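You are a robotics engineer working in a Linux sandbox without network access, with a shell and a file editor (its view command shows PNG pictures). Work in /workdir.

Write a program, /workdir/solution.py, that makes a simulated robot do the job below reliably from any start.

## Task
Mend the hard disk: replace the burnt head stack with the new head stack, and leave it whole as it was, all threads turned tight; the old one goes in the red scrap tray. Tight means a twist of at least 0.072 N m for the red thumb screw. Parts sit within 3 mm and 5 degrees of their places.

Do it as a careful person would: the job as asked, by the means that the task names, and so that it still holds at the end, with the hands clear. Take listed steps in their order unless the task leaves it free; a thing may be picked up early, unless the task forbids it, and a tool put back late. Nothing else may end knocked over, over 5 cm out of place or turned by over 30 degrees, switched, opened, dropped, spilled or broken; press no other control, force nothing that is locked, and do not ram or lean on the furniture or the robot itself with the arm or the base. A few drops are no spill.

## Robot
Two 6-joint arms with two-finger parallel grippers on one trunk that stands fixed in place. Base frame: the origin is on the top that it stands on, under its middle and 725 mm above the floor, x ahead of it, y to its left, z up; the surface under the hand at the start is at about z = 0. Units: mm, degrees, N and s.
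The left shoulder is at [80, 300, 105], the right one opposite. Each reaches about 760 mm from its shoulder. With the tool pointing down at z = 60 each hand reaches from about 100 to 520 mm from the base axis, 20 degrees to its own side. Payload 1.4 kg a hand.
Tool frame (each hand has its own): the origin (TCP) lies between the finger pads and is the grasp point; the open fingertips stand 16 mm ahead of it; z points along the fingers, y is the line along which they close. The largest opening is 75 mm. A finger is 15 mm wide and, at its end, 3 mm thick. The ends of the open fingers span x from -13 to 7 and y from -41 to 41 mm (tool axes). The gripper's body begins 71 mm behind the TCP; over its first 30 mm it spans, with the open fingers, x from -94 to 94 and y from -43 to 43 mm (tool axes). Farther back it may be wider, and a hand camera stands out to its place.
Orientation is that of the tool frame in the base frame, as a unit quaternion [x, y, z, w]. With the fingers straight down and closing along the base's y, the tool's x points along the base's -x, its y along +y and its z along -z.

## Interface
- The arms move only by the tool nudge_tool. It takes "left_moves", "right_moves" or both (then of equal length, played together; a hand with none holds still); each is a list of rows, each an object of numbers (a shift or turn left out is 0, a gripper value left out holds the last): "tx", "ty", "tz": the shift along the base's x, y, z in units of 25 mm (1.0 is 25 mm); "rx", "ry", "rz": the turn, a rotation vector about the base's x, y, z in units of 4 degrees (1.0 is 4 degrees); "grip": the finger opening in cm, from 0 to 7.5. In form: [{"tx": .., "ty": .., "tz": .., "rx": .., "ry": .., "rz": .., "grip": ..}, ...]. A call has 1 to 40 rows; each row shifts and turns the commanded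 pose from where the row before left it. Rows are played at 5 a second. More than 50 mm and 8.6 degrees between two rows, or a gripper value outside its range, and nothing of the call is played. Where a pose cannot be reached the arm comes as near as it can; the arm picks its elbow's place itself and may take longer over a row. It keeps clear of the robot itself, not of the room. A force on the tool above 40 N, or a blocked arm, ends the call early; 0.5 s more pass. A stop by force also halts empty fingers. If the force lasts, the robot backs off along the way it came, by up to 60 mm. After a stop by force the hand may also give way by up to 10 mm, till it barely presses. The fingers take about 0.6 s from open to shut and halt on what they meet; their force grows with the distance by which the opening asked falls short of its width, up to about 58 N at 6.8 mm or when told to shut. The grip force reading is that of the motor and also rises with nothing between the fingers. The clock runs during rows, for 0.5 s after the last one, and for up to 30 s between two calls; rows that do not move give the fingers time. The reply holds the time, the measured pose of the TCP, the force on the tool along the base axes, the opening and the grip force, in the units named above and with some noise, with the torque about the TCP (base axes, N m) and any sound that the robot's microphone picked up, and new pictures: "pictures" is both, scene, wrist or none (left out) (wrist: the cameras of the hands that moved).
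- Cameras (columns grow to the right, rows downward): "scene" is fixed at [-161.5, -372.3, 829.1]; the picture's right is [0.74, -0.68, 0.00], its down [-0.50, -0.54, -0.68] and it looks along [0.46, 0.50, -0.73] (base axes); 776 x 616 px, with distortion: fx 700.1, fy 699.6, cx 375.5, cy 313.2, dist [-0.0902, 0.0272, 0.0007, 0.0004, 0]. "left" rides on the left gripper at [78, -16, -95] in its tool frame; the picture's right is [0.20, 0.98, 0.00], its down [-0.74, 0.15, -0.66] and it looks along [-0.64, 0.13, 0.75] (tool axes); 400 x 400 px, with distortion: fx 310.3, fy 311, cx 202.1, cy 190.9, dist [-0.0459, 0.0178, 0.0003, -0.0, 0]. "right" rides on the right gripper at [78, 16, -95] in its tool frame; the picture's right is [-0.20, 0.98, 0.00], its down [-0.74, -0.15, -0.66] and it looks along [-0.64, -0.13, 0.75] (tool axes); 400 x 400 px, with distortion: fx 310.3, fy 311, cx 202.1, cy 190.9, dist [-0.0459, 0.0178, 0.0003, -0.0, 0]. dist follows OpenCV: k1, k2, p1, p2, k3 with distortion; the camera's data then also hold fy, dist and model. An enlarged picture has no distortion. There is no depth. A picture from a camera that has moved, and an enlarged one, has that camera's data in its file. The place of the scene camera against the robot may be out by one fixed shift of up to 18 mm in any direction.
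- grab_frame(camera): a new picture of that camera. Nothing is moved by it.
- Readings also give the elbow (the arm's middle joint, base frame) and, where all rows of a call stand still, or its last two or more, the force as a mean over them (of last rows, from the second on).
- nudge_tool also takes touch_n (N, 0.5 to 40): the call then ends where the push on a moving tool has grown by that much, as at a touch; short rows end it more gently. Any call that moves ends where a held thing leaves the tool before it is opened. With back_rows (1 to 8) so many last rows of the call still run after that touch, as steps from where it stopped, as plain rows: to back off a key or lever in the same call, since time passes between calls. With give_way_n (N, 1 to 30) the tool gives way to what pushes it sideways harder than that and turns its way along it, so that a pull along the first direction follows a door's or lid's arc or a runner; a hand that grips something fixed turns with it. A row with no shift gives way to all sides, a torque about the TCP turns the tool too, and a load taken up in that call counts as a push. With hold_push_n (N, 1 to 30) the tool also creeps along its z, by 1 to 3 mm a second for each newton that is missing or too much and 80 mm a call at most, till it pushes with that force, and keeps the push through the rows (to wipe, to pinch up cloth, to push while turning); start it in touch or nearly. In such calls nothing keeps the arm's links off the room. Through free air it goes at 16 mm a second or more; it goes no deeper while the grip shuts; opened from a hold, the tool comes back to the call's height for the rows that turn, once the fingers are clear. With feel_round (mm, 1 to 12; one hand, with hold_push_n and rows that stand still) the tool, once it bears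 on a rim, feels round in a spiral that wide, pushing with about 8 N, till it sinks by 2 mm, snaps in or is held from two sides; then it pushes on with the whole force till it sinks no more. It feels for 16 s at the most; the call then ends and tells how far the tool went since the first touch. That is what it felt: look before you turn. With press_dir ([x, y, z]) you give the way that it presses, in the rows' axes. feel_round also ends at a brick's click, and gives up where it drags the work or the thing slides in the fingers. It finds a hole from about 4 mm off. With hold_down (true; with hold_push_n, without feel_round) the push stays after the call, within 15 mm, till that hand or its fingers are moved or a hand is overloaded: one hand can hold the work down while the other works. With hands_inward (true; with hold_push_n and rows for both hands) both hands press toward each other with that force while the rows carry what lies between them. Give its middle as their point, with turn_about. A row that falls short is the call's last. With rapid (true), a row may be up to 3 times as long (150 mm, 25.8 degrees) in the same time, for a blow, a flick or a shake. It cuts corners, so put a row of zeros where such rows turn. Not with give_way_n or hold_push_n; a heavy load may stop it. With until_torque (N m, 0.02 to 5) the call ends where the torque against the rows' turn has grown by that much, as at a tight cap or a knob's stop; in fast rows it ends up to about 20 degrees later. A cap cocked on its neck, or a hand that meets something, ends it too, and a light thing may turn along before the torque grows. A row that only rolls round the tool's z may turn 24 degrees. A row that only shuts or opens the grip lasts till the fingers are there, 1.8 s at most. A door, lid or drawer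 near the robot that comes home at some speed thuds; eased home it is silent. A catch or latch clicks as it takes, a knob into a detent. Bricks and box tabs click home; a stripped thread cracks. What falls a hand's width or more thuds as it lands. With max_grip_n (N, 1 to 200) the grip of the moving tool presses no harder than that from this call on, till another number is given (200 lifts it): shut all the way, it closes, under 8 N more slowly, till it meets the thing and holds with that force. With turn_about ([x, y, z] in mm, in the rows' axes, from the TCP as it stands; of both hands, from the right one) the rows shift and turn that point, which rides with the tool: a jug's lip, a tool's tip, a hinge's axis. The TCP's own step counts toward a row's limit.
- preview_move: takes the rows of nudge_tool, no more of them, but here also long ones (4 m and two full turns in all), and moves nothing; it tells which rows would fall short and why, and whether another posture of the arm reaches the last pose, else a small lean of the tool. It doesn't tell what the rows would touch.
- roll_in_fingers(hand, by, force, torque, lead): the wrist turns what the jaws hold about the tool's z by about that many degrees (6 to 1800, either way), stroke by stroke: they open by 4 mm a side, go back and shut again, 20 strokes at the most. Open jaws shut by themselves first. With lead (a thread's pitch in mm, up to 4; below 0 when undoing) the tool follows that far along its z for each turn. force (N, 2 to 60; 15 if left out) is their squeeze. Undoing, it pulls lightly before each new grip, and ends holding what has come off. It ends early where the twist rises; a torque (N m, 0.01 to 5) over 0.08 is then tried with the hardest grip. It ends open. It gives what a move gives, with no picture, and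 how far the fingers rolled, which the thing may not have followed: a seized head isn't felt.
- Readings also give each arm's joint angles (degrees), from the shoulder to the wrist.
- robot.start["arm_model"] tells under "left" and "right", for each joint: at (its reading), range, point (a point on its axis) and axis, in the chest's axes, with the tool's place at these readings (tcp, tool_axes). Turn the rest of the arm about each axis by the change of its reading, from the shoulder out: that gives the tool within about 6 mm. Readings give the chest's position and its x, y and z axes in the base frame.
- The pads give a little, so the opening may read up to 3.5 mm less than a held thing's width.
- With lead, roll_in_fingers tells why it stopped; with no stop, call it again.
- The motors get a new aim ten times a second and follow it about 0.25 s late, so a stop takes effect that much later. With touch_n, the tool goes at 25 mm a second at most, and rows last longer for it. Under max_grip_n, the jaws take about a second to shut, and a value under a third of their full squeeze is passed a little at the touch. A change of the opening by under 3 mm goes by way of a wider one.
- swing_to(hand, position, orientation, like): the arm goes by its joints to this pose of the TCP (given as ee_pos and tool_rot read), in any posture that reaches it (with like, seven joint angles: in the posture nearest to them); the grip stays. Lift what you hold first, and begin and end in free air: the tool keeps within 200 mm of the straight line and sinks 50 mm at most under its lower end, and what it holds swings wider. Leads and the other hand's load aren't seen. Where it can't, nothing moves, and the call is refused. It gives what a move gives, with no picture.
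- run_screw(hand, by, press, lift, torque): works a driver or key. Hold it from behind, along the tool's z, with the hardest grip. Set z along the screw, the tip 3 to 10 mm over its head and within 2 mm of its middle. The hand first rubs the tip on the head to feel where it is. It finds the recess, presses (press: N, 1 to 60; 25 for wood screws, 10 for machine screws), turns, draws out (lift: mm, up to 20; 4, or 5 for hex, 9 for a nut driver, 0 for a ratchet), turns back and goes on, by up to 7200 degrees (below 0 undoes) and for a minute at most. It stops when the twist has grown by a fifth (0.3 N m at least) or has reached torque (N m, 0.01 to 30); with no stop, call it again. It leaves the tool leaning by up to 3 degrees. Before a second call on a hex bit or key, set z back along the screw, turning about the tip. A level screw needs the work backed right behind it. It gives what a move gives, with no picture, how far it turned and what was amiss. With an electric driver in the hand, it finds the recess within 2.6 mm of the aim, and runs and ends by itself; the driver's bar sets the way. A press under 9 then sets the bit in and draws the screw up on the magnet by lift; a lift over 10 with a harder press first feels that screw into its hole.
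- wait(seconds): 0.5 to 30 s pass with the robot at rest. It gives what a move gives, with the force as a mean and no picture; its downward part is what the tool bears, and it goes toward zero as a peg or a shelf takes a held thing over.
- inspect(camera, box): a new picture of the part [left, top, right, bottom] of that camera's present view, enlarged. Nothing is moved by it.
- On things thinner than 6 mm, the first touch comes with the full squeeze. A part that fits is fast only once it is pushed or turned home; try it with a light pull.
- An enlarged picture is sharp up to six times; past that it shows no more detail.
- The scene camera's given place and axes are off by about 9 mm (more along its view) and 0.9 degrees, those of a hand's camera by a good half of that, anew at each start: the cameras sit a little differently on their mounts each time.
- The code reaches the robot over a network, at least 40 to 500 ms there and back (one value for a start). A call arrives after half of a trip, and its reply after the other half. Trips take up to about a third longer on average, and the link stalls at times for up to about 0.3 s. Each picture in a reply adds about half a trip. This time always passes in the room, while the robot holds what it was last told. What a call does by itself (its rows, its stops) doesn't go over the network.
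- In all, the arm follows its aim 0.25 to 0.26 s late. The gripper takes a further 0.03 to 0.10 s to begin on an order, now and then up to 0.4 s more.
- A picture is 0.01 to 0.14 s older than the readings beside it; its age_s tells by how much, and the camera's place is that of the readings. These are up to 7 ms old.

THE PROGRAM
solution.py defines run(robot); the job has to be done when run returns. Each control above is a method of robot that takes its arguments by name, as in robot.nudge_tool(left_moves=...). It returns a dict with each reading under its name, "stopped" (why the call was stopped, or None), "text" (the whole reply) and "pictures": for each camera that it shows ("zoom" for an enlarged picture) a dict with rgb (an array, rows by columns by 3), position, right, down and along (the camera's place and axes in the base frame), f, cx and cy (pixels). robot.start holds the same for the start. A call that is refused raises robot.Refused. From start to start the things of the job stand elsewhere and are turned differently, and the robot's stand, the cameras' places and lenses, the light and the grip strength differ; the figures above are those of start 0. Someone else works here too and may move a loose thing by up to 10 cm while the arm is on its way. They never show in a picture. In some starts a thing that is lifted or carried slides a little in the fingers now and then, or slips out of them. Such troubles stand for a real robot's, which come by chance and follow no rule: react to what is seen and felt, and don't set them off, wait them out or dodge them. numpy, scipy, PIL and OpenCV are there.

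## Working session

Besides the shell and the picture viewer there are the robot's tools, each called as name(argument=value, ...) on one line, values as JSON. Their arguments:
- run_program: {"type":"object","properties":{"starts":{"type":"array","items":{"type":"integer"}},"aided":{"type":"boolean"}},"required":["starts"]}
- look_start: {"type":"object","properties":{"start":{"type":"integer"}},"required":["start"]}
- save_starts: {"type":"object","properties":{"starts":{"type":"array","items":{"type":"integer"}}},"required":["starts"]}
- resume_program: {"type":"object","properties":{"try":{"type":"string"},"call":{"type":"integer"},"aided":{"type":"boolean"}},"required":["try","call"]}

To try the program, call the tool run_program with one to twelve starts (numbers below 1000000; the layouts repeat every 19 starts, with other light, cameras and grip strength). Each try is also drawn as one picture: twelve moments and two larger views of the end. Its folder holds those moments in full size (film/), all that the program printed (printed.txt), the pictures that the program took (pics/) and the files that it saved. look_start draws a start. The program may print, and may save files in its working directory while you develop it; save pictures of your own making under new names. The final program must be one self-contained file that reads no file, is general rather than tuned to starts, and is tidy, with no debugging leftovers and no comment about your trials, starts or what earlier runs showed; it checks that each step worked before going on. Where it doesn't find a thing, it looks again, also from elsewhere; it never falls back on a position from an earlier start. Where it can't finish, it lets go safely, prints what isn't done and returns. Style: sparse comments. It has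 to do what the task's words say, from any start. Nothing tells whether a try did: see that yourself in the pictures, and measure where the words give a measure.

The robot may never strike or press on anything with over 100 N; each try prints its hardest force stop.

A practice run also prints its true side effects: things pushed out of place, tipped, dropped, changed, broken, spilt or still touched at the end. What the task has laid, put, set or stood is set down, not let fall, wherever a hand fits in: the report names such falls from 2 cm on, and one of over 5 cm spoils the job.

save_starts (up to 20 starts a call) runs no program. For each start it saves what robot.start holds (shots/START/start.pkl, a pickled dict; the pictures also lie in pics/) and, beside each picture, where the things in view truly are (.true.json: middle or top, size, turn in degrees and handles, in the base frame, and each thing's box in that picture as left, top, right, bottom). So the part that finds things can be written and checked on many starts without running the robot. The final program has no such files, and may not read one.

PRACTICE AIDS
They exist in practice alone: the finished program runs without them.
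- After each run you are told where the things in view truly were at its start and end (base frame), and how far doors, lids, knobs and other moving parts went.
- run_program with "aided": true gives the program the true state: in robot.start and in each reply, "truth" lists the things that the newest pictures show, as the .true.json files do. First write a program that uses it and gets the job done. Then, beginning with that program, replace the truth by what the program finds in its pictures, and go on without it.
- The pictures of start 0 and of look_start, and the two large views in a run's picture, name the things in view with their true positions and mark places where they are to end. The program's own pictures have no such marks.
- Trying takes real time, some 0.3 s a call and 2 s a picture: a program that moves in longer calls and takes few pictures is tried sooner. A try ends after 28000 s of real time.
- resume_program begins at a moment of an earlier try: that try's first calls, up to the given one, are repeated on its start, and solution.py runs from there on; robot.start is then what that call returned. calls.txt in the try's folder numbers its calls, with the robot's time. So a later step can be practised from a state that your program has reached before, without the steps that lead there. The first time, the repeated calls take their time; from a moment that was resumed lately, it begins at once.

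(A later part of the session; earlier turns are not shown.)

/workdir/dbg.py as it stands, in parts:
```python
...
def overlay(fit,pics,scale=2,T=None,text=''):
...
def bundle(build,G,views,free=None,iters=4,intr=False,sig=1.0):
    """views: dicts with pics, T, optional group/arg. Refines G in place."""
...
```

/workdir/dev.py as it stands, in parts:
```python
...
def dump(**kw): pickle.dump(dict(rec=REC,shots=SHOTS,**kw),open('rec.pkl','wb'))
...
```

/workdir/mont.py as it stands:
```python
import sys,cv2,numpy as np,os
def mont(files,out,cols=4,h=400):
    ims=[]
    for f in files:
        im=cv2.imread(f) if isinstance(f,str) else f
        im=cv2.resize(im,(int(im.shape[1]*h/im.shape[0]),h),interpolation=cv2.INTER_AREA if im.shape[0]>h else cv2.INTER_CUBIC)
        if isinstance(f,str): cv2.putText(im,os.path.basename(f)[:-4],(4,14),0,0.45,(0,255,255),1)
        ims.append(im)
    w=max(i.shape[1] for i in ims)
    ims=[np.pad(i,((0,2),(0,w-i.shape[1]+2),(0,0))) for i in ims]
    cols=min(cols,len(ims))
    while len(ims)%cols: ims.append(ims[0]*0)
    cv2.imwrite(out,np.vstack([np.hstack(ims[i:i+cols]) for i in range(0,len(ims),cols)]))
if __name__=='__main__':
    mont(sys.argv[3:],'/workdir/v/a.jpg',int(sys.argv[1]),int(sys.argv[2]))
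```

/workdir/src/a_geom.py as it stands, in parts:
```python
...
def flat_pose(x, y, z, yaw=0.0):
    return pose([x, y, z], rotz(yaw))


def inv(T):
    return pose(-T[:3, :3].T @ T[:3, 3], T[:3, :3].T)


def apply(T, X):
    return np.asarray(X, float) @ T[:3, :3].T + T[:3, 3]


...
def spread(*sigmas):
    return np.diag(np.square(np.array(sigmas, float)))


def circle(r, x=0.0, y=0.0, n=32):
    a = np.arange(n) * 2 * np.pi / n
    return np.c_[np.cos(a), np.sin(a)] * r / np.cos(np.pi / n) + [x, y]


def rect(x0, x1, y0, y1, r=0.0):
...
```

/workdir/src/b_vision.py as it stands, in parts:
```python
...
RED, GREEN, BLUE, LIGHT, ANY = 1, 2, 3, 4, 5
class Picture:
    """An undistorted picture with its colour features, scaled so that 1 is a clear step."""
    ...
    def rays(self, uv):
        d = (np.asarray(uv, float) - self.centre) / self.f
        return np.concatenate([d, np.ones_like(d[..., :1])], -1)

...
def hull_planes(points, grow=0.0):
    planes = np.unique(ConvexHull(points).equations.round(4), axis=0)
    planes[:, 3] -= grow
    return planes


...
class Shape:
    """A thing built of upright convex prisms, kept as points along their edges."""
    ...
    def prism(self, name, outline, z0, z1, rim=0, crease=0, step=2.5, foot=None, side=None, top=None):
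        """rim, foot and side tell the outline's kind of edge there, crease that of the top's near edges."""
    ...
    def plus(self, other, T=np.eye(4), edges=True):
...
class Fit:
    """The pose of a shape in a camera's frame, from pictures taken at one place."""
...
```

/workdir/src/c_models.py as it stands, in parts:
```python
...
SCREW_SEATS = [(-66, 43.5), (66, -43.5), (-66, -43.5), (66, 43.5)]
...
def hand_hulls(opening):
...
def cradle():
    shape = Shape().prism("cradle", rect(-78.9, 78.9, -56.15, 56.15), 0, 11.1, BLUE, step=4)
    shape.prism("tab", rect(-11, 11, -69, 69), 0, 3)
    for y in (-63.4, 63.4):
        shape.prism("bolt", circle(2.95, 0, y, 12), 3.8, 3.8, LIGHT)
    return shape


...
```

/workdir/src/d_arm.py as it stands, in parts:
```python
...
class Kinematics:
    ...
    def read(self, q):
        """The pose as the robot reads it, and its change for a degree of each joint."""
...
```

run_program(starts=[12,16,18,0], aided=true)

```text
start 12: the program ran to its end; ended at 745 s after 305 calls; force stops 0; side effects: none; picture: runs/012_start12/film.png
truly, at the start (base frame, mm): new head stack middle [345.0, -75.0, 7.0], turned 109.0 degrees; hard disk cover middle [260.0, 50.0, 32.0], turned -90.0 degrees; red thumb screw middle [194.0, 94.0, 34.0], turned -90.0 degrees; red thumb screw middle [326.0, 93.0, 34.0], turned -90.0 degrees; red thumb screw middle [194.0, 7.0, 34.0], turned -90.0 degrees; red thumb screw middle [326.0, 6.0, 34.0], turned -90.0 degrees; red scrap tray top [395.0, 210.0, 4.0], turned -90.0 degrees; slim laptop drive middle [415.0, -300.0, 23.0], turned -90.0 degrees; red scrap tray middle [395.0, 210.0, 12.0], turned -90.0 degrees; yellow shock pad middle [410.0, -395.0, 3.0],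 turned -96.0 degrees; screw holder middle [290.0, 215.0, 6.0], turned -90.0 degrees; orange sealing frame middle [252.0, -305.0, 7.0], turned -88.0 degrees; bridge board middle [390.0, -470.0, 8.0], turned -85.0 degrees; head stack stand middle [208.0, 215.0, 12.0], turned -90.0 degrees; rugged case shell middle [260.0, -470.0, 23.0], turned -90.0 degrees; portable drive leaflet middle [584.0, -470.0, 133.0], turned -90.0 degrees
truly, at the end (base frame, mm): new head stack middle [345.0, -75.0, 7.0], turned 109.0 degrees; hard disk cover middle [199.0, -85.0, 18.0], turned -90.0 degrees; top magnet middle [213.0, 24.0, 23.0], turned -90.0 degrees; red thumb screw middle [290.0, 264.0, 15.0], turned 69.0 degrees; red thumb screw middle [259.0, 197.0, 11.0], turned -39.0 degrees; red thumb screw middle [291.0, 232.0, 15.0], turned -160.0 degrees; burnt head stack middle [220.0, 52.0, 22.0], turned -90.0 degrees; red scrap tray top [395.0, 210.0, 4.0], turned -90.0 degrees; hard disk body middle [260.0, 50.0, 17.0], turned -90.0 degrees; slim laptop drive middle [415.0, -300.0, 23.0], turned -90.0 degrees; yellow shock pad middle [410.0, -395.0, 3.0], turned -96.0 degrees; screw holder middle [290.0, 215.0, 6.0], turned -90.0 degrees; orange sealing frame middle [252.0, -305.0, 7.0], turned -88.0 degrees; head stack stand middle [208.0, 215.0, 12.0], turned -90.0 degrees; bridge board middle [390.0, -470.0, 8.0], turned -85.0 degrees; red scrap tray middle [395.0, 210.0, 12.0], turned -90.0 degrees

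start 16: the program ran to its end; ended at 153 s after 64 calls; force stops 0; side effects: none; picture: runs/012_start16/film.png
truly, at the start (base frame, mm): new head stack middle [125.0, 29.0, 7.0], turned -30.0 degrees; hard disk cover middle [310.0, 50.0, 32.0], turned -90.0 degrees; red thumb screw middle [244.0, 94.0, 34.0], turned -90.0 degrees; red thumb screw middle [376.0, 93.0, 34.0], turned -90.0 degrees; red thumb screw middle [244.0, 7.0, 34.0], turned -90.0 degrees; red thumb screw middle [376.0, 6.0, 34.0], turned -90.0 degrees; red scrap tray top [445.0, 210.0, 4.0], turned -90.0 degrees; slim laptop drive middle [465.0, -300.0, 23.0], turned -90.0 degrees; red scrap tray middle [445.0, 210.0, 12.0], turned -90.0 degrees; screw holder middle [340.0, 215.0, 6.0], turned -90.0 degrees; orange sealing frame middle [302.0, -305.0, 7.0], turned -88.0 degrees; yellow shock pad middle [460.0, -395.0, 3.0], turned -96.0 degrees; head stack stand middle [258.0, 215.0, 12.0], turned -90.0 degrees; bridge board middle [440.0, -470.0, 8.0], turned -85.0 degrees; rugged case shell middle [310.0, -470.0, 23.0], turned -90.0 degrees; hard disk body middle [310.0, 50.0, 17.0], turned -90.0 degrees
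truly, at the end (base frame, mm): new head stack middle [125.0, 29.0, 7.0], turned -30.0 degrees; hard disk cover middle [310.0, 50.0, 32.0], turned -90.0 degrees; red thumb screw middle [340.0, 263.0, 15.0], turned 31.0 degrees; red thumb screw middle [376.0, 93.0, 34.0], turned -90.0 degrees; red thumb screw middle [244.0, 7.0, 34.0], turned -90.0 degrees; red thumb screw middle [376.0, 6.0, 34.0], turned -90.0 degrees; red scrap tray top [445.0, 210.0, 4.0], turned -90.0 degrees; screw holder middle [340.0, 215.0, 6.0], turned -90.0 degrees; head stack stand middle [258.0, 215.0, 12.0], turned -90.0 degrees; slim laptop drive middle [465.0, -300.0, 23.0], turned -90.0 degrees; red scrap tray middle [445.0, 210.0, 12.0], turned -90.0 degrees; orange sealing frame middle [302.0, -305.0, 7.0], turned -88.0 degrees; yellow shock pad middle [460.0, -395.0, 3.0], turned -96.0 degrees; bridge board middle [440.0, -470.0, 8.0], turned -85.0 degrees; hard disk body middle [310.0, 50.0, 17.0], turned -90.0 degrees; rugged case shell middle [310.0, -470.0, 23.0], turned -90.0 degrees
EXC rew
    a.travel(on(a,P+UP*20,0,lean),75);look(a,BASE,W);a.move(on(a,P+UP*3,0,lean));a.follow(ring(a,P+UP,0,r0,lean));look(a,BASE,W)
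    ~~~~~~~~^^^^^^^^^^^^^^^^^^^^^^^^^
  File "solution.py", line 576, in travel
    raise Failure("a pose is out of reach")
<run_path>.Failure: a pose is out of reach

start 18: the program ran to its end; ended at 640 s after 263 calls; force stops 0; side effects: none; picture: runs/012_start18/film.png
truly, at the start (base frame, mm): new head stack middle [115.0, 84.0, 7.0], turned 45.0 degrees; hard disk cover middle [260.0, 100.0, 32.0], turned -90.0 degrees; red thumb screw middle [194.0, 144.0, 34.0], turned -90.0 degrees; red thumb screw middle [326.0, 143.0, 34.0], turned -90.0 degrees; red thumb screw middle [194.0, 57.0, 34.0], turned -90.0 degrees; red thumb screw middle [326.0, 56.0, 34.0], turned -90.0 degrees; red scrap tray top [395.0, 260.0, 4.0], turned -90.0 degrees; slim laptop drive middle [415.0, -250.0, 23.0], turned -90.0 degrees; red scrap tray middle [395.0, 260.0, 12.0], turned -90.0 degrees; yellow shock pad middle [410.0, -345.0, 3.0], turned -96.0 degrees; screw holder middle [290.0, 265.0, 6.0], turned -90.0 degrees; bridge board middle [390.0, -420.0, 8.0], turned -85.0 degrees; orange sealing frame middle [252.0, -255.0, 7.0], turned -88.0 degrees; rugged case shell middle [260.0, -420.0, 23.0], turned -90.0 degrees; head stack stand middle [208.0, 265.0, 12.0], turned -90.0 degrees; portable drive leaflet middle [584.0, -420.0, 133.0], turned -90.0 degrees
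truly, at the end (base frame, mm): new head stack middle [115.0, 84.0, 7.0], turned 45.0 degrees; hard disk cover middle [205.0, -32.0, 18.0], turned -90.0 degrees; top magnet middle [213.0, 74.0, 23.0], turned -90.0 degrees; red thumb screw middle [291.0, 250.0, 15.0], turned 27.0 degrees; red thumb screw middle [291.0, 283.0, 15.0], turned -144.0 degrees; burnt head stack middle [220.0, 102.0, 22.0], turned -90.0 degrees; red scrap tray top [395.0, 260.0, 4.0], turned -90.0 degrees; hard disk body middle [260.0, 100.0, 17.0], turned -90.0 degrees; slim laptop drive middle [415.0, -250.0, 23.0], turned -90.0 degrees; yellow shock pad middle [410.0, -345.0, 3.0], turned -96.0 degrees; bridge board middle [390.0, -420.0, 8.0], turned -85.0 degrees; screw holder middle [290.0, 266.0, 6.0], turned -89.0 degrees; orange sealing frame middle [252.0, -255.0, 7.0], turned -88.0 degrees; head stack stand middle [208.0, 265.0, 12.0], turned -90.0 degrees; rugged case shell middle [260.0, -420.0, 23.0], turned -90.0 degrees; portable drive leaflet middle [584.0, -420.0, 133.0], turned -90.0 degrees

start 0: the program ran to its end; ended at 603 s after 245 calls; force stops 0; side effects: none; picture: runs/012_start0/film.png
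truly, at the start (base frame, mm): new head stack middle [102.0, 44.0, 7.0], turned 82.0 degrees; hard disk cover middle [260.0, 0.0, 32.0], turned -90.0 degrees; red thumb screw middle [194.0, 44.0, 34.0], turned -90.0 degrees; red thumb screw middle [326.0, 43.0, 34.0], turned -90.0 degrees; red thumb screw middle [194.0, -43.0, 34.0], turned -90.0 degrees; red thumb screw middle [326.0, -44.0, 34.0], turned -90.0 degrees; red scrap tray top [395.0, 160.0, 4.0], turned -90.0 degrees; slim laptop drive middle [415.0, -350.0, 23.0], turned -90.0 degrees; red scrap tray middle [395.0, 160.0, 12.0], turned -90.0 degrees; yellow shock pad middle [410.0, -445.0, 3.0], turned -96.0 degrees; orange sealing frame middle [252.0, -355.0, 7.0], turned -88.0 degrees; screw holder middle [290.0, 165.0, 6.0], turned -90.0 degrees; head stack stand middle [208.0, 165.0, 12.0], turned -90.0 degrees; rugged case shell middle [260.0, -520.0, 23.0], turned -90.0 degrees; portable drive leaflet middle [584.0, -520.0, 133.0], turned -90.0 degrees; hard disk leaflet middle [573.0, -45.0, 133.0], turned -89.0 degrees
truly, at the end (base frame, mm): new head stack middle [102.0, 44.0, 7.0], turned 82.0 degrees; hard disk cover middle [201.0, -134.0, 18.0], turned -90.0 degrees; top magnet middle [213.0, -26.0, 23.0], turned -90.0 degrees; red thumb screw middle [289.0, 211.0, 15.0], turned 43.0 degrees; red thumb screw middle [289.0, 116.0, 15.0], turned 175.0 degrees; red thumb screw middle [289.0, 148.0, 15.0], turned -156.0 degrees; red thumb screw middle [289.0, 179.0, 15.0], turned -161.0 degrees; burnt head stack middle [221.0, 2.0, 22.0], turned -90.0 degrees; red scrap tray top [395.0, 160.0, 4.0], turned -90.0 degrees; hard disk body middle [260.0, 0.0, 17.0], turned -90.0 degrees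; slim laptop drive middle [415.0, -350.0, 23.0], turned -90.0 degrees; screw holder middle [289.0, 163.0, 6.0], turned -90.0 degrees; head stack stand middle [208.0, 165.0, 12.0], turned -90.0 degrees; yellow shock pad middle [410.0, -445.0, 3.0], turned -96.0 degrees; orange sealing frame middle [252.0, -355.0, 7.0], turned -88.0 degrees; red scrap tray middle [395.0, 160.0, 12.0], turned -90.0 degrees
```

```bash
cd /workdir && for d in runs/012*; do echo $d; grep -E '^(peck|screw|down|range|knob|CHECK|Trace|[A-Za-z.]*(Error|Failure|Stopped))' $d/log.txt | cut -c1-150; done
```

```text
runs/012_start0
range 0 -125 115
screw [-0.02 -0.22  3.49] 0.86 in tool [-1.2   1.15  9.97] [([194.0, 44.0, 37.0], -124.0, 0)]
peck 1 [-0.32 -0.84  0.27]
peck 2 [-1.45  0.56 -3.35]
down [ 0.22 -0.03 -7.21]
CHECKPOINT s-48 58
range 0 -120 115
screw [0.05 0.25 2.34] 0.64 in tool [-2.44 -1.18 11.15] [([327.0, -43.0, 37.0], 54.0, 0)]
peck 1 [-1.28  0.51 -3.96]
down [-0.17 -0.78 -7.48]
CHECKPOINT s-16 106
range 0 -120 115
screw [0.07 0.2  2.44] 0.64 in tool [0.09 0.23 8.68] [([195.0, -43.0, 37.0], 49.0, 0)]
peck 1 [-0.83  0.27 -3.73]
down [ 0.03 -0.33 -7.2 ]
CHECKPOINT s16 147
range 0 -120 115
screw [ 0.17 -0.09  2.6 ] 0.59 in tool [-3.07  0.56 10.74] [([327.0, 44.0, 37.0], 47.0, 0)]
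peck 1 [-0.92  0.43 -2.68]
down [ 0.18 -0.17 -7.18]
CHECKPOINT s48 192
CHECKPOINT knob 200
knob 17.1
CHECKPOINT open 212
CHECKPOINT seen 245
runs/012_start12
range 0 -120 125
screw [ 0.04 -0.04  3.08] 0.61 in tool [ 2.12  0.3  11.27] [([194.0, 94.0, 37.0], -99.0, 0)]
peck 1 [-1.6   0.22 -2.81]
down [-0.73  1.18 -6.97]
CHECKPOINT s-48 54
range 0 -115 120
screw [ 0.31 -0.22  2.8 ] 0.68 in tool [ 1.32  2.26 10.45] [([327.0, 7.0, 37.0], 54.0, 0)]
peck 1 [0.09 0.49 0.93]
peck 2 [-0.71  0.46 -0.1 ]
peck 3 [-1.29  0.38 -2.19]
down [-0.01  0.63 -6.64]
CHECKPOINT s-16 122
range 0 -115 120
screw [ 0.06 -0.13  2.46] 0.7 in tool [ 0.36 -2.48 10.89] [([194.0, 7.0, 37.0], 53.0, 0)]
peck 1 [ 0.61 -0.22  0.36]
peck 2 [ 0.56 -0.49  1.12]
peck 3 [ 0.66 -0.73  1.03]
peck 4 [ 0.59 -0.36  1.36]
peck 5 [ 0.33 -0.04  1.21]
peck 6 [-0.86 -0.18  1.08]
down [ 0.04 -0.45  0.61]
CHECKPOINT s16 209
range 0 -115 120
screw [ 0.2  -0.07  2.61] 0.68 in tool [-0.01 -1.45 12.31] [([326.0, 94.0, 37.0], 61.0, 0)]
peck 1 [-1.84  0.38 -3.39]
down [-0.26 -0.04 -6.86]
CHECKPOINT s48 251
CHECKPOINT knob 260
knob 16.8
CHECKPOINT open 272
CHECKPOINT seen 305
runs/012_start16
range 0 -115 125
screw [ 0.17 -0.17  2.71] 0.7 in tool [-0.41  1.46  9.39] [([244.0, 93.0, 37.0], -126.0, 0)]
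peck 1 [ 0.71 -0.12  1.01]
peck 2 [ 0.67 -0.05  0.8 ]
peck 3 [-1.42  0.24 -2.75]
down [-0.16  0.35 -6.85]
CHECKPOINT s-48 63
range 0 -115 120
Traceback (most recent call last):
runs/012_start18
range 0 -120 125
screw [0.02 0.07 3.09] 0.57 in tool [ 1.06  0.27 10.89] [([194.0, 144.0, 37.0], -91.0, 0)]
peck 1 [-1.27 -0.19 -3.07]
down [-0.68 -0.22 -7.07]
CHECKPOINT s-48 52
range 0 -115 120
screw [0.04 0.04 2.94] 0.66 in tool [ 1.04  1.28 12.71] [([326.0, 57.0, 37.0], 59.0, 0)]
peck 1 [-0.61  1.3  -0.94]
peck 2 [-0.86  0.98 -1.28]
peck 3 [-0.51  0.52 -0.56]
peck 4 [-1.14  0.57 -2.31]
down [-0.5   0.99 -7.09]
CHECKPOINT s-16 122
range 0 -115 125
screw [ 0.24 -0.16  3.4 ] 0.64 in tool [-0.31  0.29  9.38] [([194.0, 56.0, 37.0], -138.0, 0)]
peck 1 [-1.    0.06 -2.94]
down [ 0.8   0.04 -7.12]
CHECKPOINT s16 163
range 0 -115 125
screw [ 0.19 -0.02  2.89] 0.59 in tool [-1.46 -1.46 11.51] [([326.0, 144.0, 37.0], -136.0, 0)]
peck 1 [-1.99  0.73 -2.62]
down [ 0.61  0.08 -6.28]
CHECKPOINT s48 207
CHECKPOINT knob 218
knob 17.1
CHECKPOINT open 230
CHECKPOINT seen 263
```

```bash
cd /workdir && cat > sh.py <<'E'
import pickle,sys,cv2,numpy as np
from mont import mont
def load(run): return pickle.load(open(f'/workdir/runs/{run}/rec.pkl','rb'))
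def img(s,i=''):
    im=np.clip(255*(s['shot']['rgb'][:,:,::-1]/255.)**.8,0,255).astype(np.uint8).copy();cv2.putText(im,f"{i} {s['tag']}",(4,14),0,.5,(0,255,255));return im
if __name__=='__main__':
    S=load(sys.argv[1])['shots']
    if len(sys.argv)==2: print([(i,s['tag']) for i,s in enumerate(S)])
    else:
        idx=[]
        for a in sys.argv[4:]:
            if ':' in a: idx+=list(range(len(S)))[slice(*[int(x) if x else None for x in a.split(':')])]
            elif a.lstrip('-').isdigit(): idx.append(int(a))
            else: idx+=[i for i,s in enumerate(S) if s['tag']==a]
        mont([img(S[i],i) for i in idx],'/workdir/v/a.jpg',int(sys.argv[2]),int(sys.argv[3]))
E
python3 -c "
from sh import *
mont([img(s) for r in ('012_start18','012_start0','012_start12') for s in load(r)['shots'] if s['tag']=='scene open'][:4],'v/a.jpg',2,750)"
```

```text
(no output)
```

View /workdir/v/a.jpg

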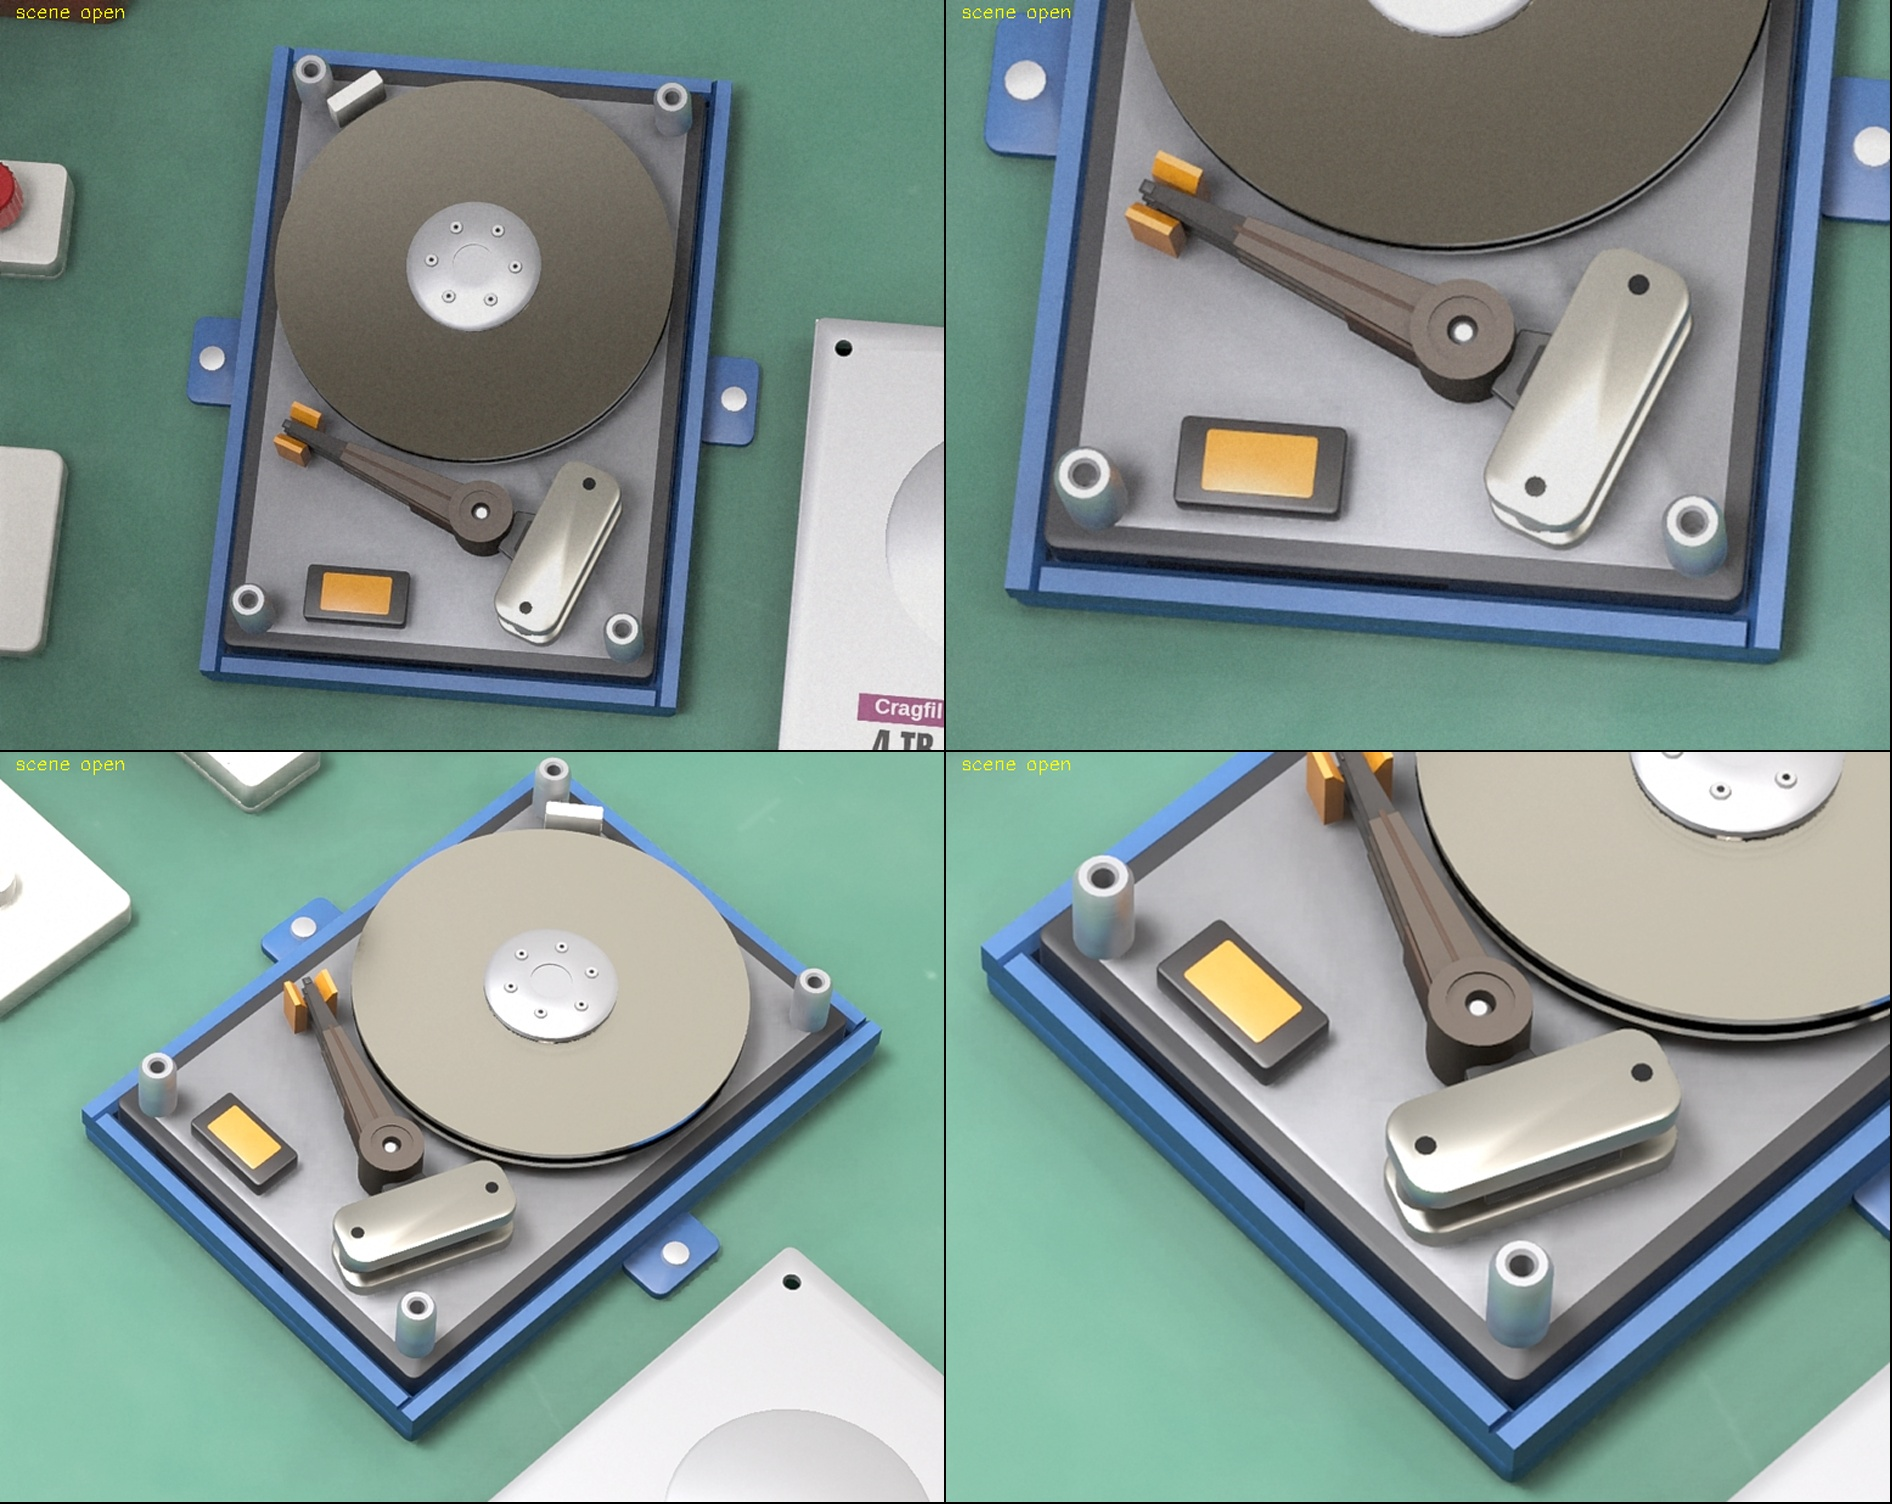

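```bash
cd /workdir && python3 -c "
from sh import *
A=load('012_start18')['shots'];B=load('012_start12')['shots'];C=load('012_start0')['shots']
mont([img(s) for s in A[-27:-22]+A[-20:-18]+B[-16:-14]+C[-12:-10]+A[-8:-6]+B[-4:-2]],'v/a.jpg',5,400)"; tail -2 runs/012_start18/log.txt | cut -c1-1500; grep -A5 '^knob' runs/012_start18/log.txt | cut -c1-500
```

```text
{'name': 'new head stack', 'centre': [115.0, 84.0, 7.0], 'size': [78.0, 39.0, 13.0], 'yaw': 45.0, 'tilt': 0, 'foot_top_z': [0.0, 13.0]} {'name': 'hard disk cover', 'centre': [205.0, -32.0, 18.0], 'size': [102.0, 147.0, 35.0], 'yaw': -90.0, 'tilt': 0, 'foot_top_z': [0.0, 35.0]} {'name': 'top magnet', 'centre': [213.0, 74.0, 23.0], 'size': [26.0, 41.0, 11.0], 'yaw': -90.0, 'tilt': 0, 'foot_top_z': [18.0, 29.0]} {'name': 'red thumb screw', 'centre': [289.0, 314.0, 15.0], 'size': [15.0, 15.0, 22.0], 'yaw': 82.0, 'tilt': 0, 'foot_top_z': [4.0, 26.0]} {'name': 'red thumb screw', 'centre': [291.0, 219.0, 15.0], 'size': [15.0, 15.0, 22.0], 'yaw': -9.0, 'tilt': 0, 'foot_top_z': [4.0, 26.0]} {'name': 'red thumb screw', 'centre': [291.0, 250.0, 15.0], 'size': [15.0, 15.0, 22.0], 'yaw': 27.0, 'tilt': 0, 'foot_top_z': [4.0, 26.0]} {'name': 'red thumb screw', 'centre': [291.0, 283.0, 15.0], 'size': [15.0, 15.0, 22.0], 'yaw': -144.0, 'tilt': 0, 'foot_top_z': [4.0, 26.0]} {'name': 'burnt head stack', 'centre': [220.0, 102.0, 22.0], 'size': [78.0, 39.0, 13.0], 'yaw': -90.0, 'tilt': 0, 'foot_top_z': [15.0, 28.0]} {'name': 'red scrap tray', 'top': [395.0, 260.0, 4.0], 'size': [120.0, 90.0], 'yaw': -90.0} {'name': 'hard disk body', 'centre': [260.0, 100.0, 17.0], 'size': [102.0, 147.0, 24.0], 'yaw': -90.0, 'tilt': 0, 'foot_top_z': [5.0, 29.0]} {'name': 'slim laptop drive', 'centre': [415.0, -250.0, 23.0], 'size': [70.0, 100.0, 10.0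], 'yaw': -90.0, 'tilt': 0, 'foot_top_z': [18.0, 28.0]} {'name': 
CHECKPOINT seen 263
knob 17.1
look knob 0.84 198 miss [ 0.96  0.12 -0.15  0.05 -0.14  0.12] tcp [-0.83 -0.07  0.15]
[{'name': 'hard disk cover', 'centre': [259.0, 102.0, 60.0], 'size': [102.0, 147.0, 35.0], 'yaw': -90.0, 'tilt': 0, 'foot_top_z': [42.0, 78.0]}] [{'name': 'hard disk body', 'centre': [260.0, 100.0, 17.0], 'size': [102.0, 147.0, 24.0], 'yaw': -90.0, 'tilt': 0, 'foot_top_z': [5.0, 29.0]}] [258.47 101.74  79.65]
[1.93 2.08 0.27]
CHECKPOINT open 230
look open 0.84 71 miss [ 0.6   0.72  0.4  -0.09 -0.02  0.03] tcp [-0.58 -0.79 -0.4 ]
```

View /workdir/v/a.jpg

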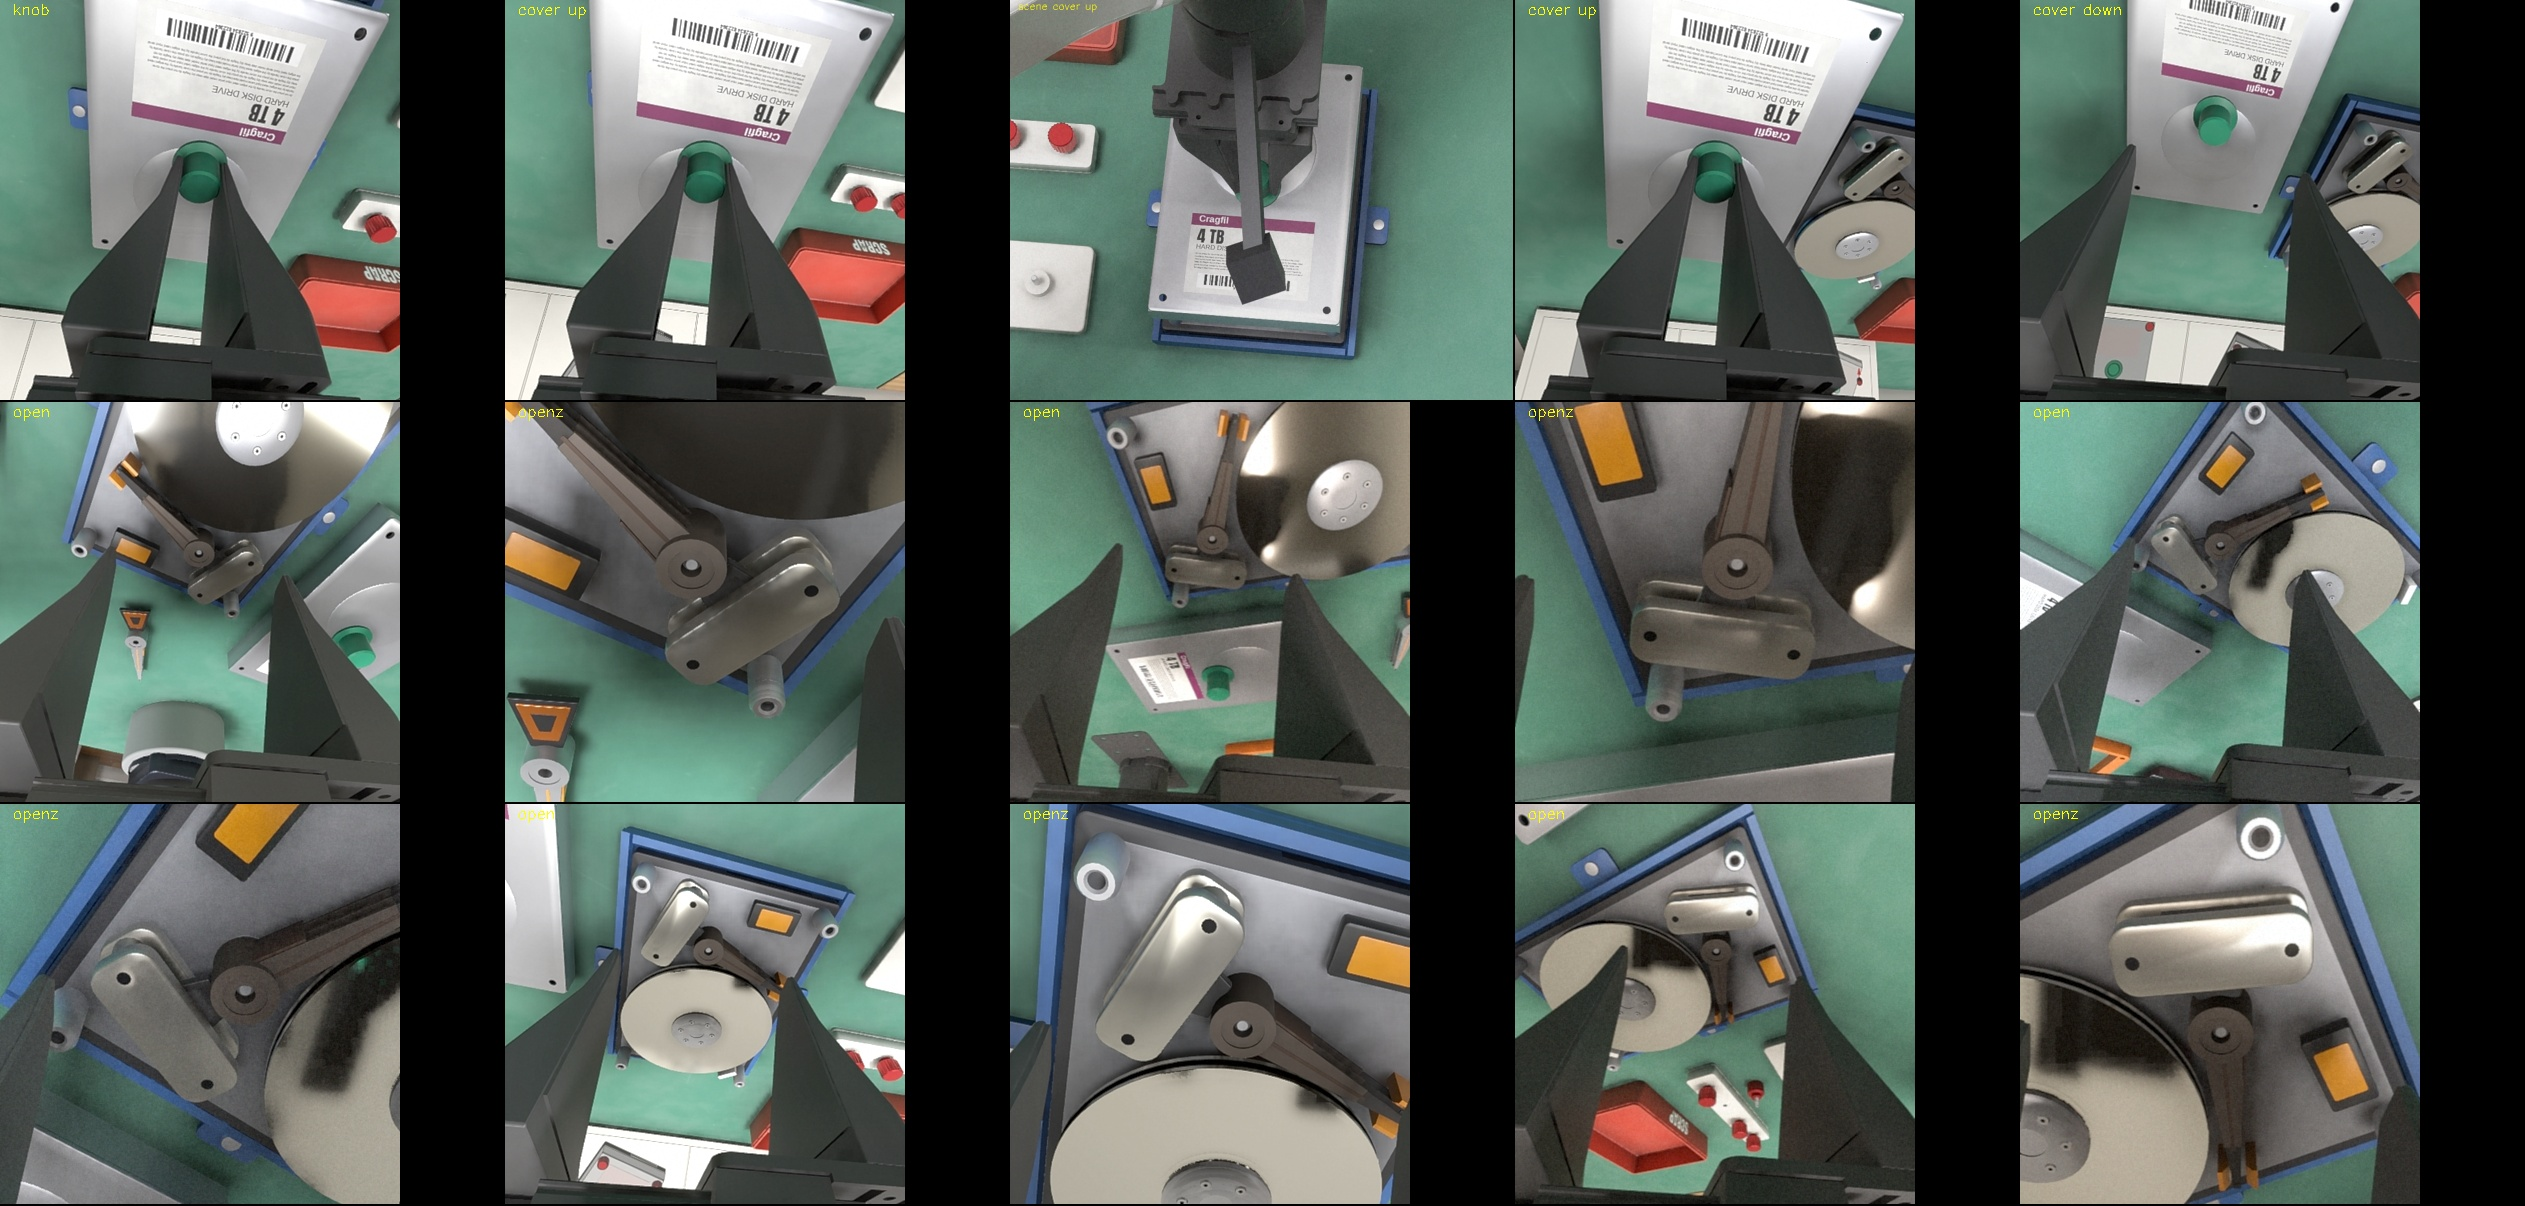

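```bash
cd /workdir && cat > exp/off.py <<'E'
import sys,pickle,time,glob; sys.path[:0]=['exp','.']
for f in sorted(glob.glob('src/[a-d]_*.py'))+['dbg.py']: exec(compile(open(f).read(),f,'exec'))
from mont import mont
from sh import load,img
np.set_printoptions(precision=2,suppress=True,linewidth=200)
def pic_of(s):
    p=Picture(s['shot'])
    if 'mount' in s:p.blockers=[hull_planes(apply(inv(s['mount']),h),1.2) for h in hand_hulls(s['opening'])]
    return p
def back(p,T,uv,z):
    C=inv(T);d=C[:3,:3]@p.rays(uv);return C[:3,3]+d*(z-C[2,3])/d[2]
E
cat > exp/geo4.py <<'E'
exec(open('exp/off.py').read())
sh=cradle()
for x,y in SCREW_SEATS: sh.prism('post',circle(3.8,x,y),14,28.5,0).prism('hole',circle(2,x,y,16),28.5,28.5,-LIGHT)
for run,W,pts in (('012_start18',flat_pose(260,100,0),[(1,(1463,328),27.5),(1,(1638,285),28.5),(1,(1535,486),28.5)]+[(1,u,17.5) for u in [(1206,429),(1313,500),(1180,416),(1345,510)]]+[(1,u,26) for u in [(1160,152),(1203,167),(1198,176),(1153,161),(1131,203),(1180,219),(1175,231),(1125,214),(1145,183)]]+[(0,u,24) for u in [(474,264),(407,264),(276,270),(674,270),(480,82),(470,459)]]),
  ('012_start0',flat_pose(260,0,0),[(1,(1480,1001-752),27.5),(1,(1641,1072-752),28.5),(1,(1425,1145-752),28.5),(1,(1221,950-752),17.5),(1,(1264,1048-752),17.5),(1,(1321,788-752),26),(1,(1338,783-752),26),(0,(551,982-752),24),(0,(551,829-752),24),(0,(551,1155-752),24)])):
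    S=[s for s in load(run)['shots'] if s['tag']=='scene open'];P=[pic_of(s) for s in S]
    f=Fit(P,sh,inv(P[0].given)@W,spread(12,12,8,1,1,1),tries=4000);f=Fit(P,sh,f.T,spread(3,3,8,1,1,1));print(f.share)
    for i,u,z in pts: print(u,back(P[i],f.T,(np.array(u)-[946*i,0])*616/750,z),back(P[i],f.T,(np.array(u)-[946*i,0])*616/750,z+1)-back(P[i],f.T,(np.array(u)-[946*i,0])*616/750,z))
E
python3 exp/geo4.py
```

```text
0.8945868945868946
(1463, 328) [-39.42  -7.91  27.5 ] [-0.28 -0.1   1.  ]
(1638, 285) [-31.27 -32.45  28.5 ] [-0.29 -0.08  1.  ]
(1535, 486) [-62.19 -20.6   28.5 ] [-0.25 -0.09  1.  ]
(1206, 429) [-54.76  28.64  17.5 ] [-0.26 -0.14  1.  ]
(1313, 500) [-64.06  12.1   17.5 ] [-0.25 -0.12  1.  ]
(1180, 416) [-53.13  32.61  17.5 ] [-0.26 -0.15  1.  ]
(1345, 510) [-65.17   7.34  17.5 ] [-0.25 -0.12  1.  ]
(1160, 152) [-16.17  38.64  26.  ] [-0.3  -0.15  1.  ]
(1203, 167) [-17.93  32.19  26.  ] [-0.3  -0.15  1.  ]
(1198, 176) [-19.34  32.76  26.  ] [-0.3  -0.15  1.  ]
(1153, 161) [-17.61  39.5   26.  ] [-0.3  -0.15  1.  ]
(1131, 203) [-24.19  41.96  26.  ] [-0.29 -0.16  1.  ]
(1180, 219) [-26.02  34.63  26.  ] [-0.29 -0.15  1.  ]
(1175, 231) [-27.87  35.15  26.  ] [-0.29 -0.15  1.  ]
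(1125, 214) [-25.91  42.64  26.  ] [-0.29 -0.16  1.  ]
(1145, 183) [-21.02  40.28  26.  ] [-0.3  -0.15  1.  ]
(474, 264) [22.1   0.17 24.  ] [-0.34 -0.11  1.  ]
(407, 264) [20.81 16.09 24.  ] [-0.34 -0.13  1.  ]
(276, 270) [16.78 47.03 24.  ] [-0.34 -0.16  1.  ]
(674, 270) [ 24.46 -47.48  24.  ] [-0.35 -0.06  1.  ]
(480, 82) [68.35  3.39 24.  ] [-0.39 -0.12  1.  ]
(470, 459) [-26.22  -3.77  24.  ] [-0.29 -0.11  1.  ]
0.8237179487179487
(1480, 249) [-39.49  -7.72  27.5 ] [-0.49 -0.45  1.  ]
(1641, 320) [-31.38 -32.07  28.5 ] [-0.5  -0.42  1.  ]
(1425, 393) [-62.32 -20.23  28.5 ] [-0.46 -0.44  1.  ]
(1221, 198) [-56.44  28.51  17.5 ] [-0.46 -0.49  1.  ]
(1264, 296) [-63.21  11.93  17.5 ] [-0.45 -0.47  1.  ]
(1321, 36) [-30.28  35.41  26.  ] [-0.5  -0.51  1.  ]
(1338, 31) [-27.82  34.38  26.  ] [-0.5  -0.51  1.  ]
(551, 230) [22.23  0.98 24.  ] [-0.56 -0.46  1.  ]
(551, 77) [55.25 33.45 24.  ] [-0.6 -0.5  1. ]
(551, 403) [-12.72 -33.39  24.  ] [-0.52 -0.42  1.  ]
```

```bash
cd /workdir && cat > exp/geo5.py <<'E'
exec(open('exp/off.py').read())
G=dict(pz=28.5,pr=4.2,pt=3.6,hr=2,fx=69.5,fy=47,fz=13.4,l0=-64,l1=-54.8,m0=12,m1=28.6,lz=17,b0=-66,b1=-53,c0=7.5,c1=32.5,dx=21,dr=47.4,dz=24,sr=16,sz=26,
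 vx=-39.5,vy=-7.9,va=69,vz=27.5,ur=7.5,br=2.2,r0=44,r1=51.5,w0=3.2,w1=5.2,rz=24.5,md=19.9,mz=28.5,mz0=24.5,mx=20.5,my=8,mr=5,mp=16.5,mh=1.5,nz=17,aw=5.2,ax=36,ay=2.7,az=25.5,tx=52,ty=1.2)
def opened(g):
    s=cradle()
    for x,y in SCREW_SEATS: s.prism('post',circle(g['pr'],x,y),14,g['pz']-3,0,side=ANY).prism('post',circle(g['pt'],x,y,16),g['pz'],g['pz'],ANY).prism('hole',circle(g['hr'],x,y,16),g['pz'],g['pz'],-LIGHT)
    s.prism('rim',rect(-73.3,73.3,-50.6,50.6),5,13.2)
    s.prism('floor',rect(-g['fx'],g['fx'],-g['fy'],g['fy']),g['fz'],g['fz'],LIGHT,step=4)
    s.prism('label',rect(g['l0'],g['l1'],g['m0'],g['m1']),g['lz'],g['lz'],-BLUE,step=1.5)
    s.prism('block',rect(g['b0'],g['b1'],g['c0'],g['c1'],1),g['fz'],g['lz'],-LIGHT)
    s.prism('platter',circle(g['dr'],g['dx'],0,96),18,g['dz'],ANY,ANY,step=4,foot=0,side=0)
    s.prism('spindle',circle(g['sr'],g['dx']),g['sz'],g['sz'],ANY)
    k=Shape()
    for y in(-1,1): k.prism('ramp',rect(g['r0'],g['r1'],*sorted([y*g['w0'],y*g['w1']])),g['fz'],g['rz'],-BLUE,step=1.5)
    k.prism('hub',circle(g['ur']),15,g['vz'],ANY,ANY,foot=0).prism('bore',circle(g['br'],n=16),g['vz'],g['vz'],-LIGHT)
    k.prism('arm',np.array([[5,-g['aw']],[g['ax'],-g['ay']],[g['ax'],g['ay']],[5,g['aw']]]),16,g['az'],ANY,ANY,foot=0,side=0)
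    k.prism('arm',np.array([[g['ax'],-g['ay']],[g['tx'],-g['ty']],[g['tx'],g['ty']],[g['ax'],g['ay']]]),16,g['az']-.3,ANY,0,foot=0,side=0)
    m=Shape().prism('mag',rect(-g['mx'],g['mx'],-g['my'],g['my'],g['mr']),g['mz0'],g['mz'],ANY,0).prism('low',rect(-g['mx'],g['mx'],-g['my'],g['my'],g['mr']),g['fz'],g['nz'],ANY)
    for x in(-1,1): m.prism('dot',circle(g['mh'],x*g['mp'],0,16),g['mz']+.2,g['mz']+.2,-LIGHT)
    return s.plus(k.plus(m,flat_pose(-g['md'],0,0,-90)),flat_pose(g['vx'],g['vy'],0,g['va']))
views=[];sh=opened(G)
for run,W in (('012_start18',flat_pose(260,100,0)),('012_start0',flat_pose(260,0,0)),('012_start12',flat_pose(260,50,0))):
    A=load(run)['shots'];P=[pic_of(s) for s in A if s['tag']=='scene open']
    f=Fit(P,sh,inv(P[0].given)@W,spread(12,12,8,1,1,1),tries=4000);f=Fit(P,sh,f.T,spread(3,3,8,1,1,1));views.append(dict(pics=P,T=f.T,cov=spread(8,8,8,2,2,2)))
    for i,s in enumerate(A):
        if s['tag']=='open':
            P=[pic_of(s),pic_of(A[i+1])];f=Fit(P,sh,inv(s['cam'])@W,spread(2,2,2,.5,.5,.5));views.append(dict(pics=P,T=f.T))
for k in range(3):bundle(opened,G,views,iters=4)
print([round(v['fit'].share,2).item() for v in views])
pickle.dump(G,open('exp/geo5.pkl','wb'))
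mont([overlay(views[i]['fit'],views[i]['pics'],2)[1] for i in(0,11,1,14,27,7)],'v/a.jpg',3,700)
E
python3 exp/geo5.py
```

```text
median px 0.289
pz=28.54, pr=4.49, pt=3.66, hr=1.78, fx=69.43, fy=46.99, fz=13.94, l0=-64.47, l1=-55.35, m0=11.92, m1=28.08, lz=19.17, b0=-66.22, b1=-53.60, c0=8.20, c1=31.75, dx=21.08, dr=47.54, dz=23.75, sr=16.00, sz=25.24, vx=-39.94, vy=-8.11, va=68.96, vz=27.80, ur=7.48, br=2.05, r0=45.11, r1=52.01, w0=2.55, w1=5.40, rz=25.68, md=19.87, mz=28.41, mz0=24.09, mx=20.62, my=7.85, mr=4.54, mp=16.57, mh=1.42, nz=18.51(±0.3), aw=4.82, ax=35.89, ay=2.37, az=25.82, tx=52.01, ty=1.32
median px 0.28
pz=28.52, pr=4.49, pt=3.66, hr=1.76, fx=69.44, fy=47.00, fz=13.93, l0=-64.48, l1=-55.36, m0=11.93, m1=28.08, lz=19.20, b0=-66.23, b1=-53.62, c0=8.22, c1=31.74, dx=21.07, dr=47.54, dz=23.77, sr=16.00, sz=25.23, vx=-39.96, vy=-8.11, va=68.96, vz=27.80, ur=7.48, br=2.05, r0=45.14, r1=52.00, w0=2.51, w1=5.40, rz=26.09, md=19.87, mz=28.39, mz0=24.06, mx=20.77, my=7.85, mr=4.69, mp=16.57, mh=1.42, nz=18.52(±0.3), aw=4.76, ax=35.90, ay=2.36, az=25.83, tx=52.02, ty=1.30
median px 0.278
pz=28.51, pr=4.49, pt=3.66, hr=1.76, fx=69.44, fy=47.00, fz=13.93, l0=-64.49, l1=-55.36, m0=11.93, m1=28.08, lz=19.19, b0=-66.23, b1=-53.62, c0=8.22, c1=31.74, dx=21.07, dr=47.54, dz=23.77, sr=16.00, sz=25.23, vx=-39.96, vy=-8.11, va=68.95, vz=27.79, ur=7.48, br=2.05, r0=45.14, r1=52.00, w0=2.51, w1=5.39, rz=26.12, md=19.88, mz=28.38, mz0=24.06, mx=20.82, my=7.86, mr=4.74, mp=16.58, mh=1.42, nz=18.53(±0.4), aw=4.76, ax=35.90, ay=2.36, az=25.83, tx=52.02, ty=1.30
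[0.87, 0.91, 0.9, 0.92, 0.9, 0.89, 0.88, 0.87, 0.89, 0.92, 0.87, 0.92, 0.9, 0.88, 0.91, 0.9, 0.88, 0.9, 0.88, 0.92, 0.9, 0.88, 0.94, 0.89, 0.89, 0.92, 0.91, 0.9, 0.88, 0.88, 0.9, 0.9, 0.88]
```

View /workdir/v/a.jpg

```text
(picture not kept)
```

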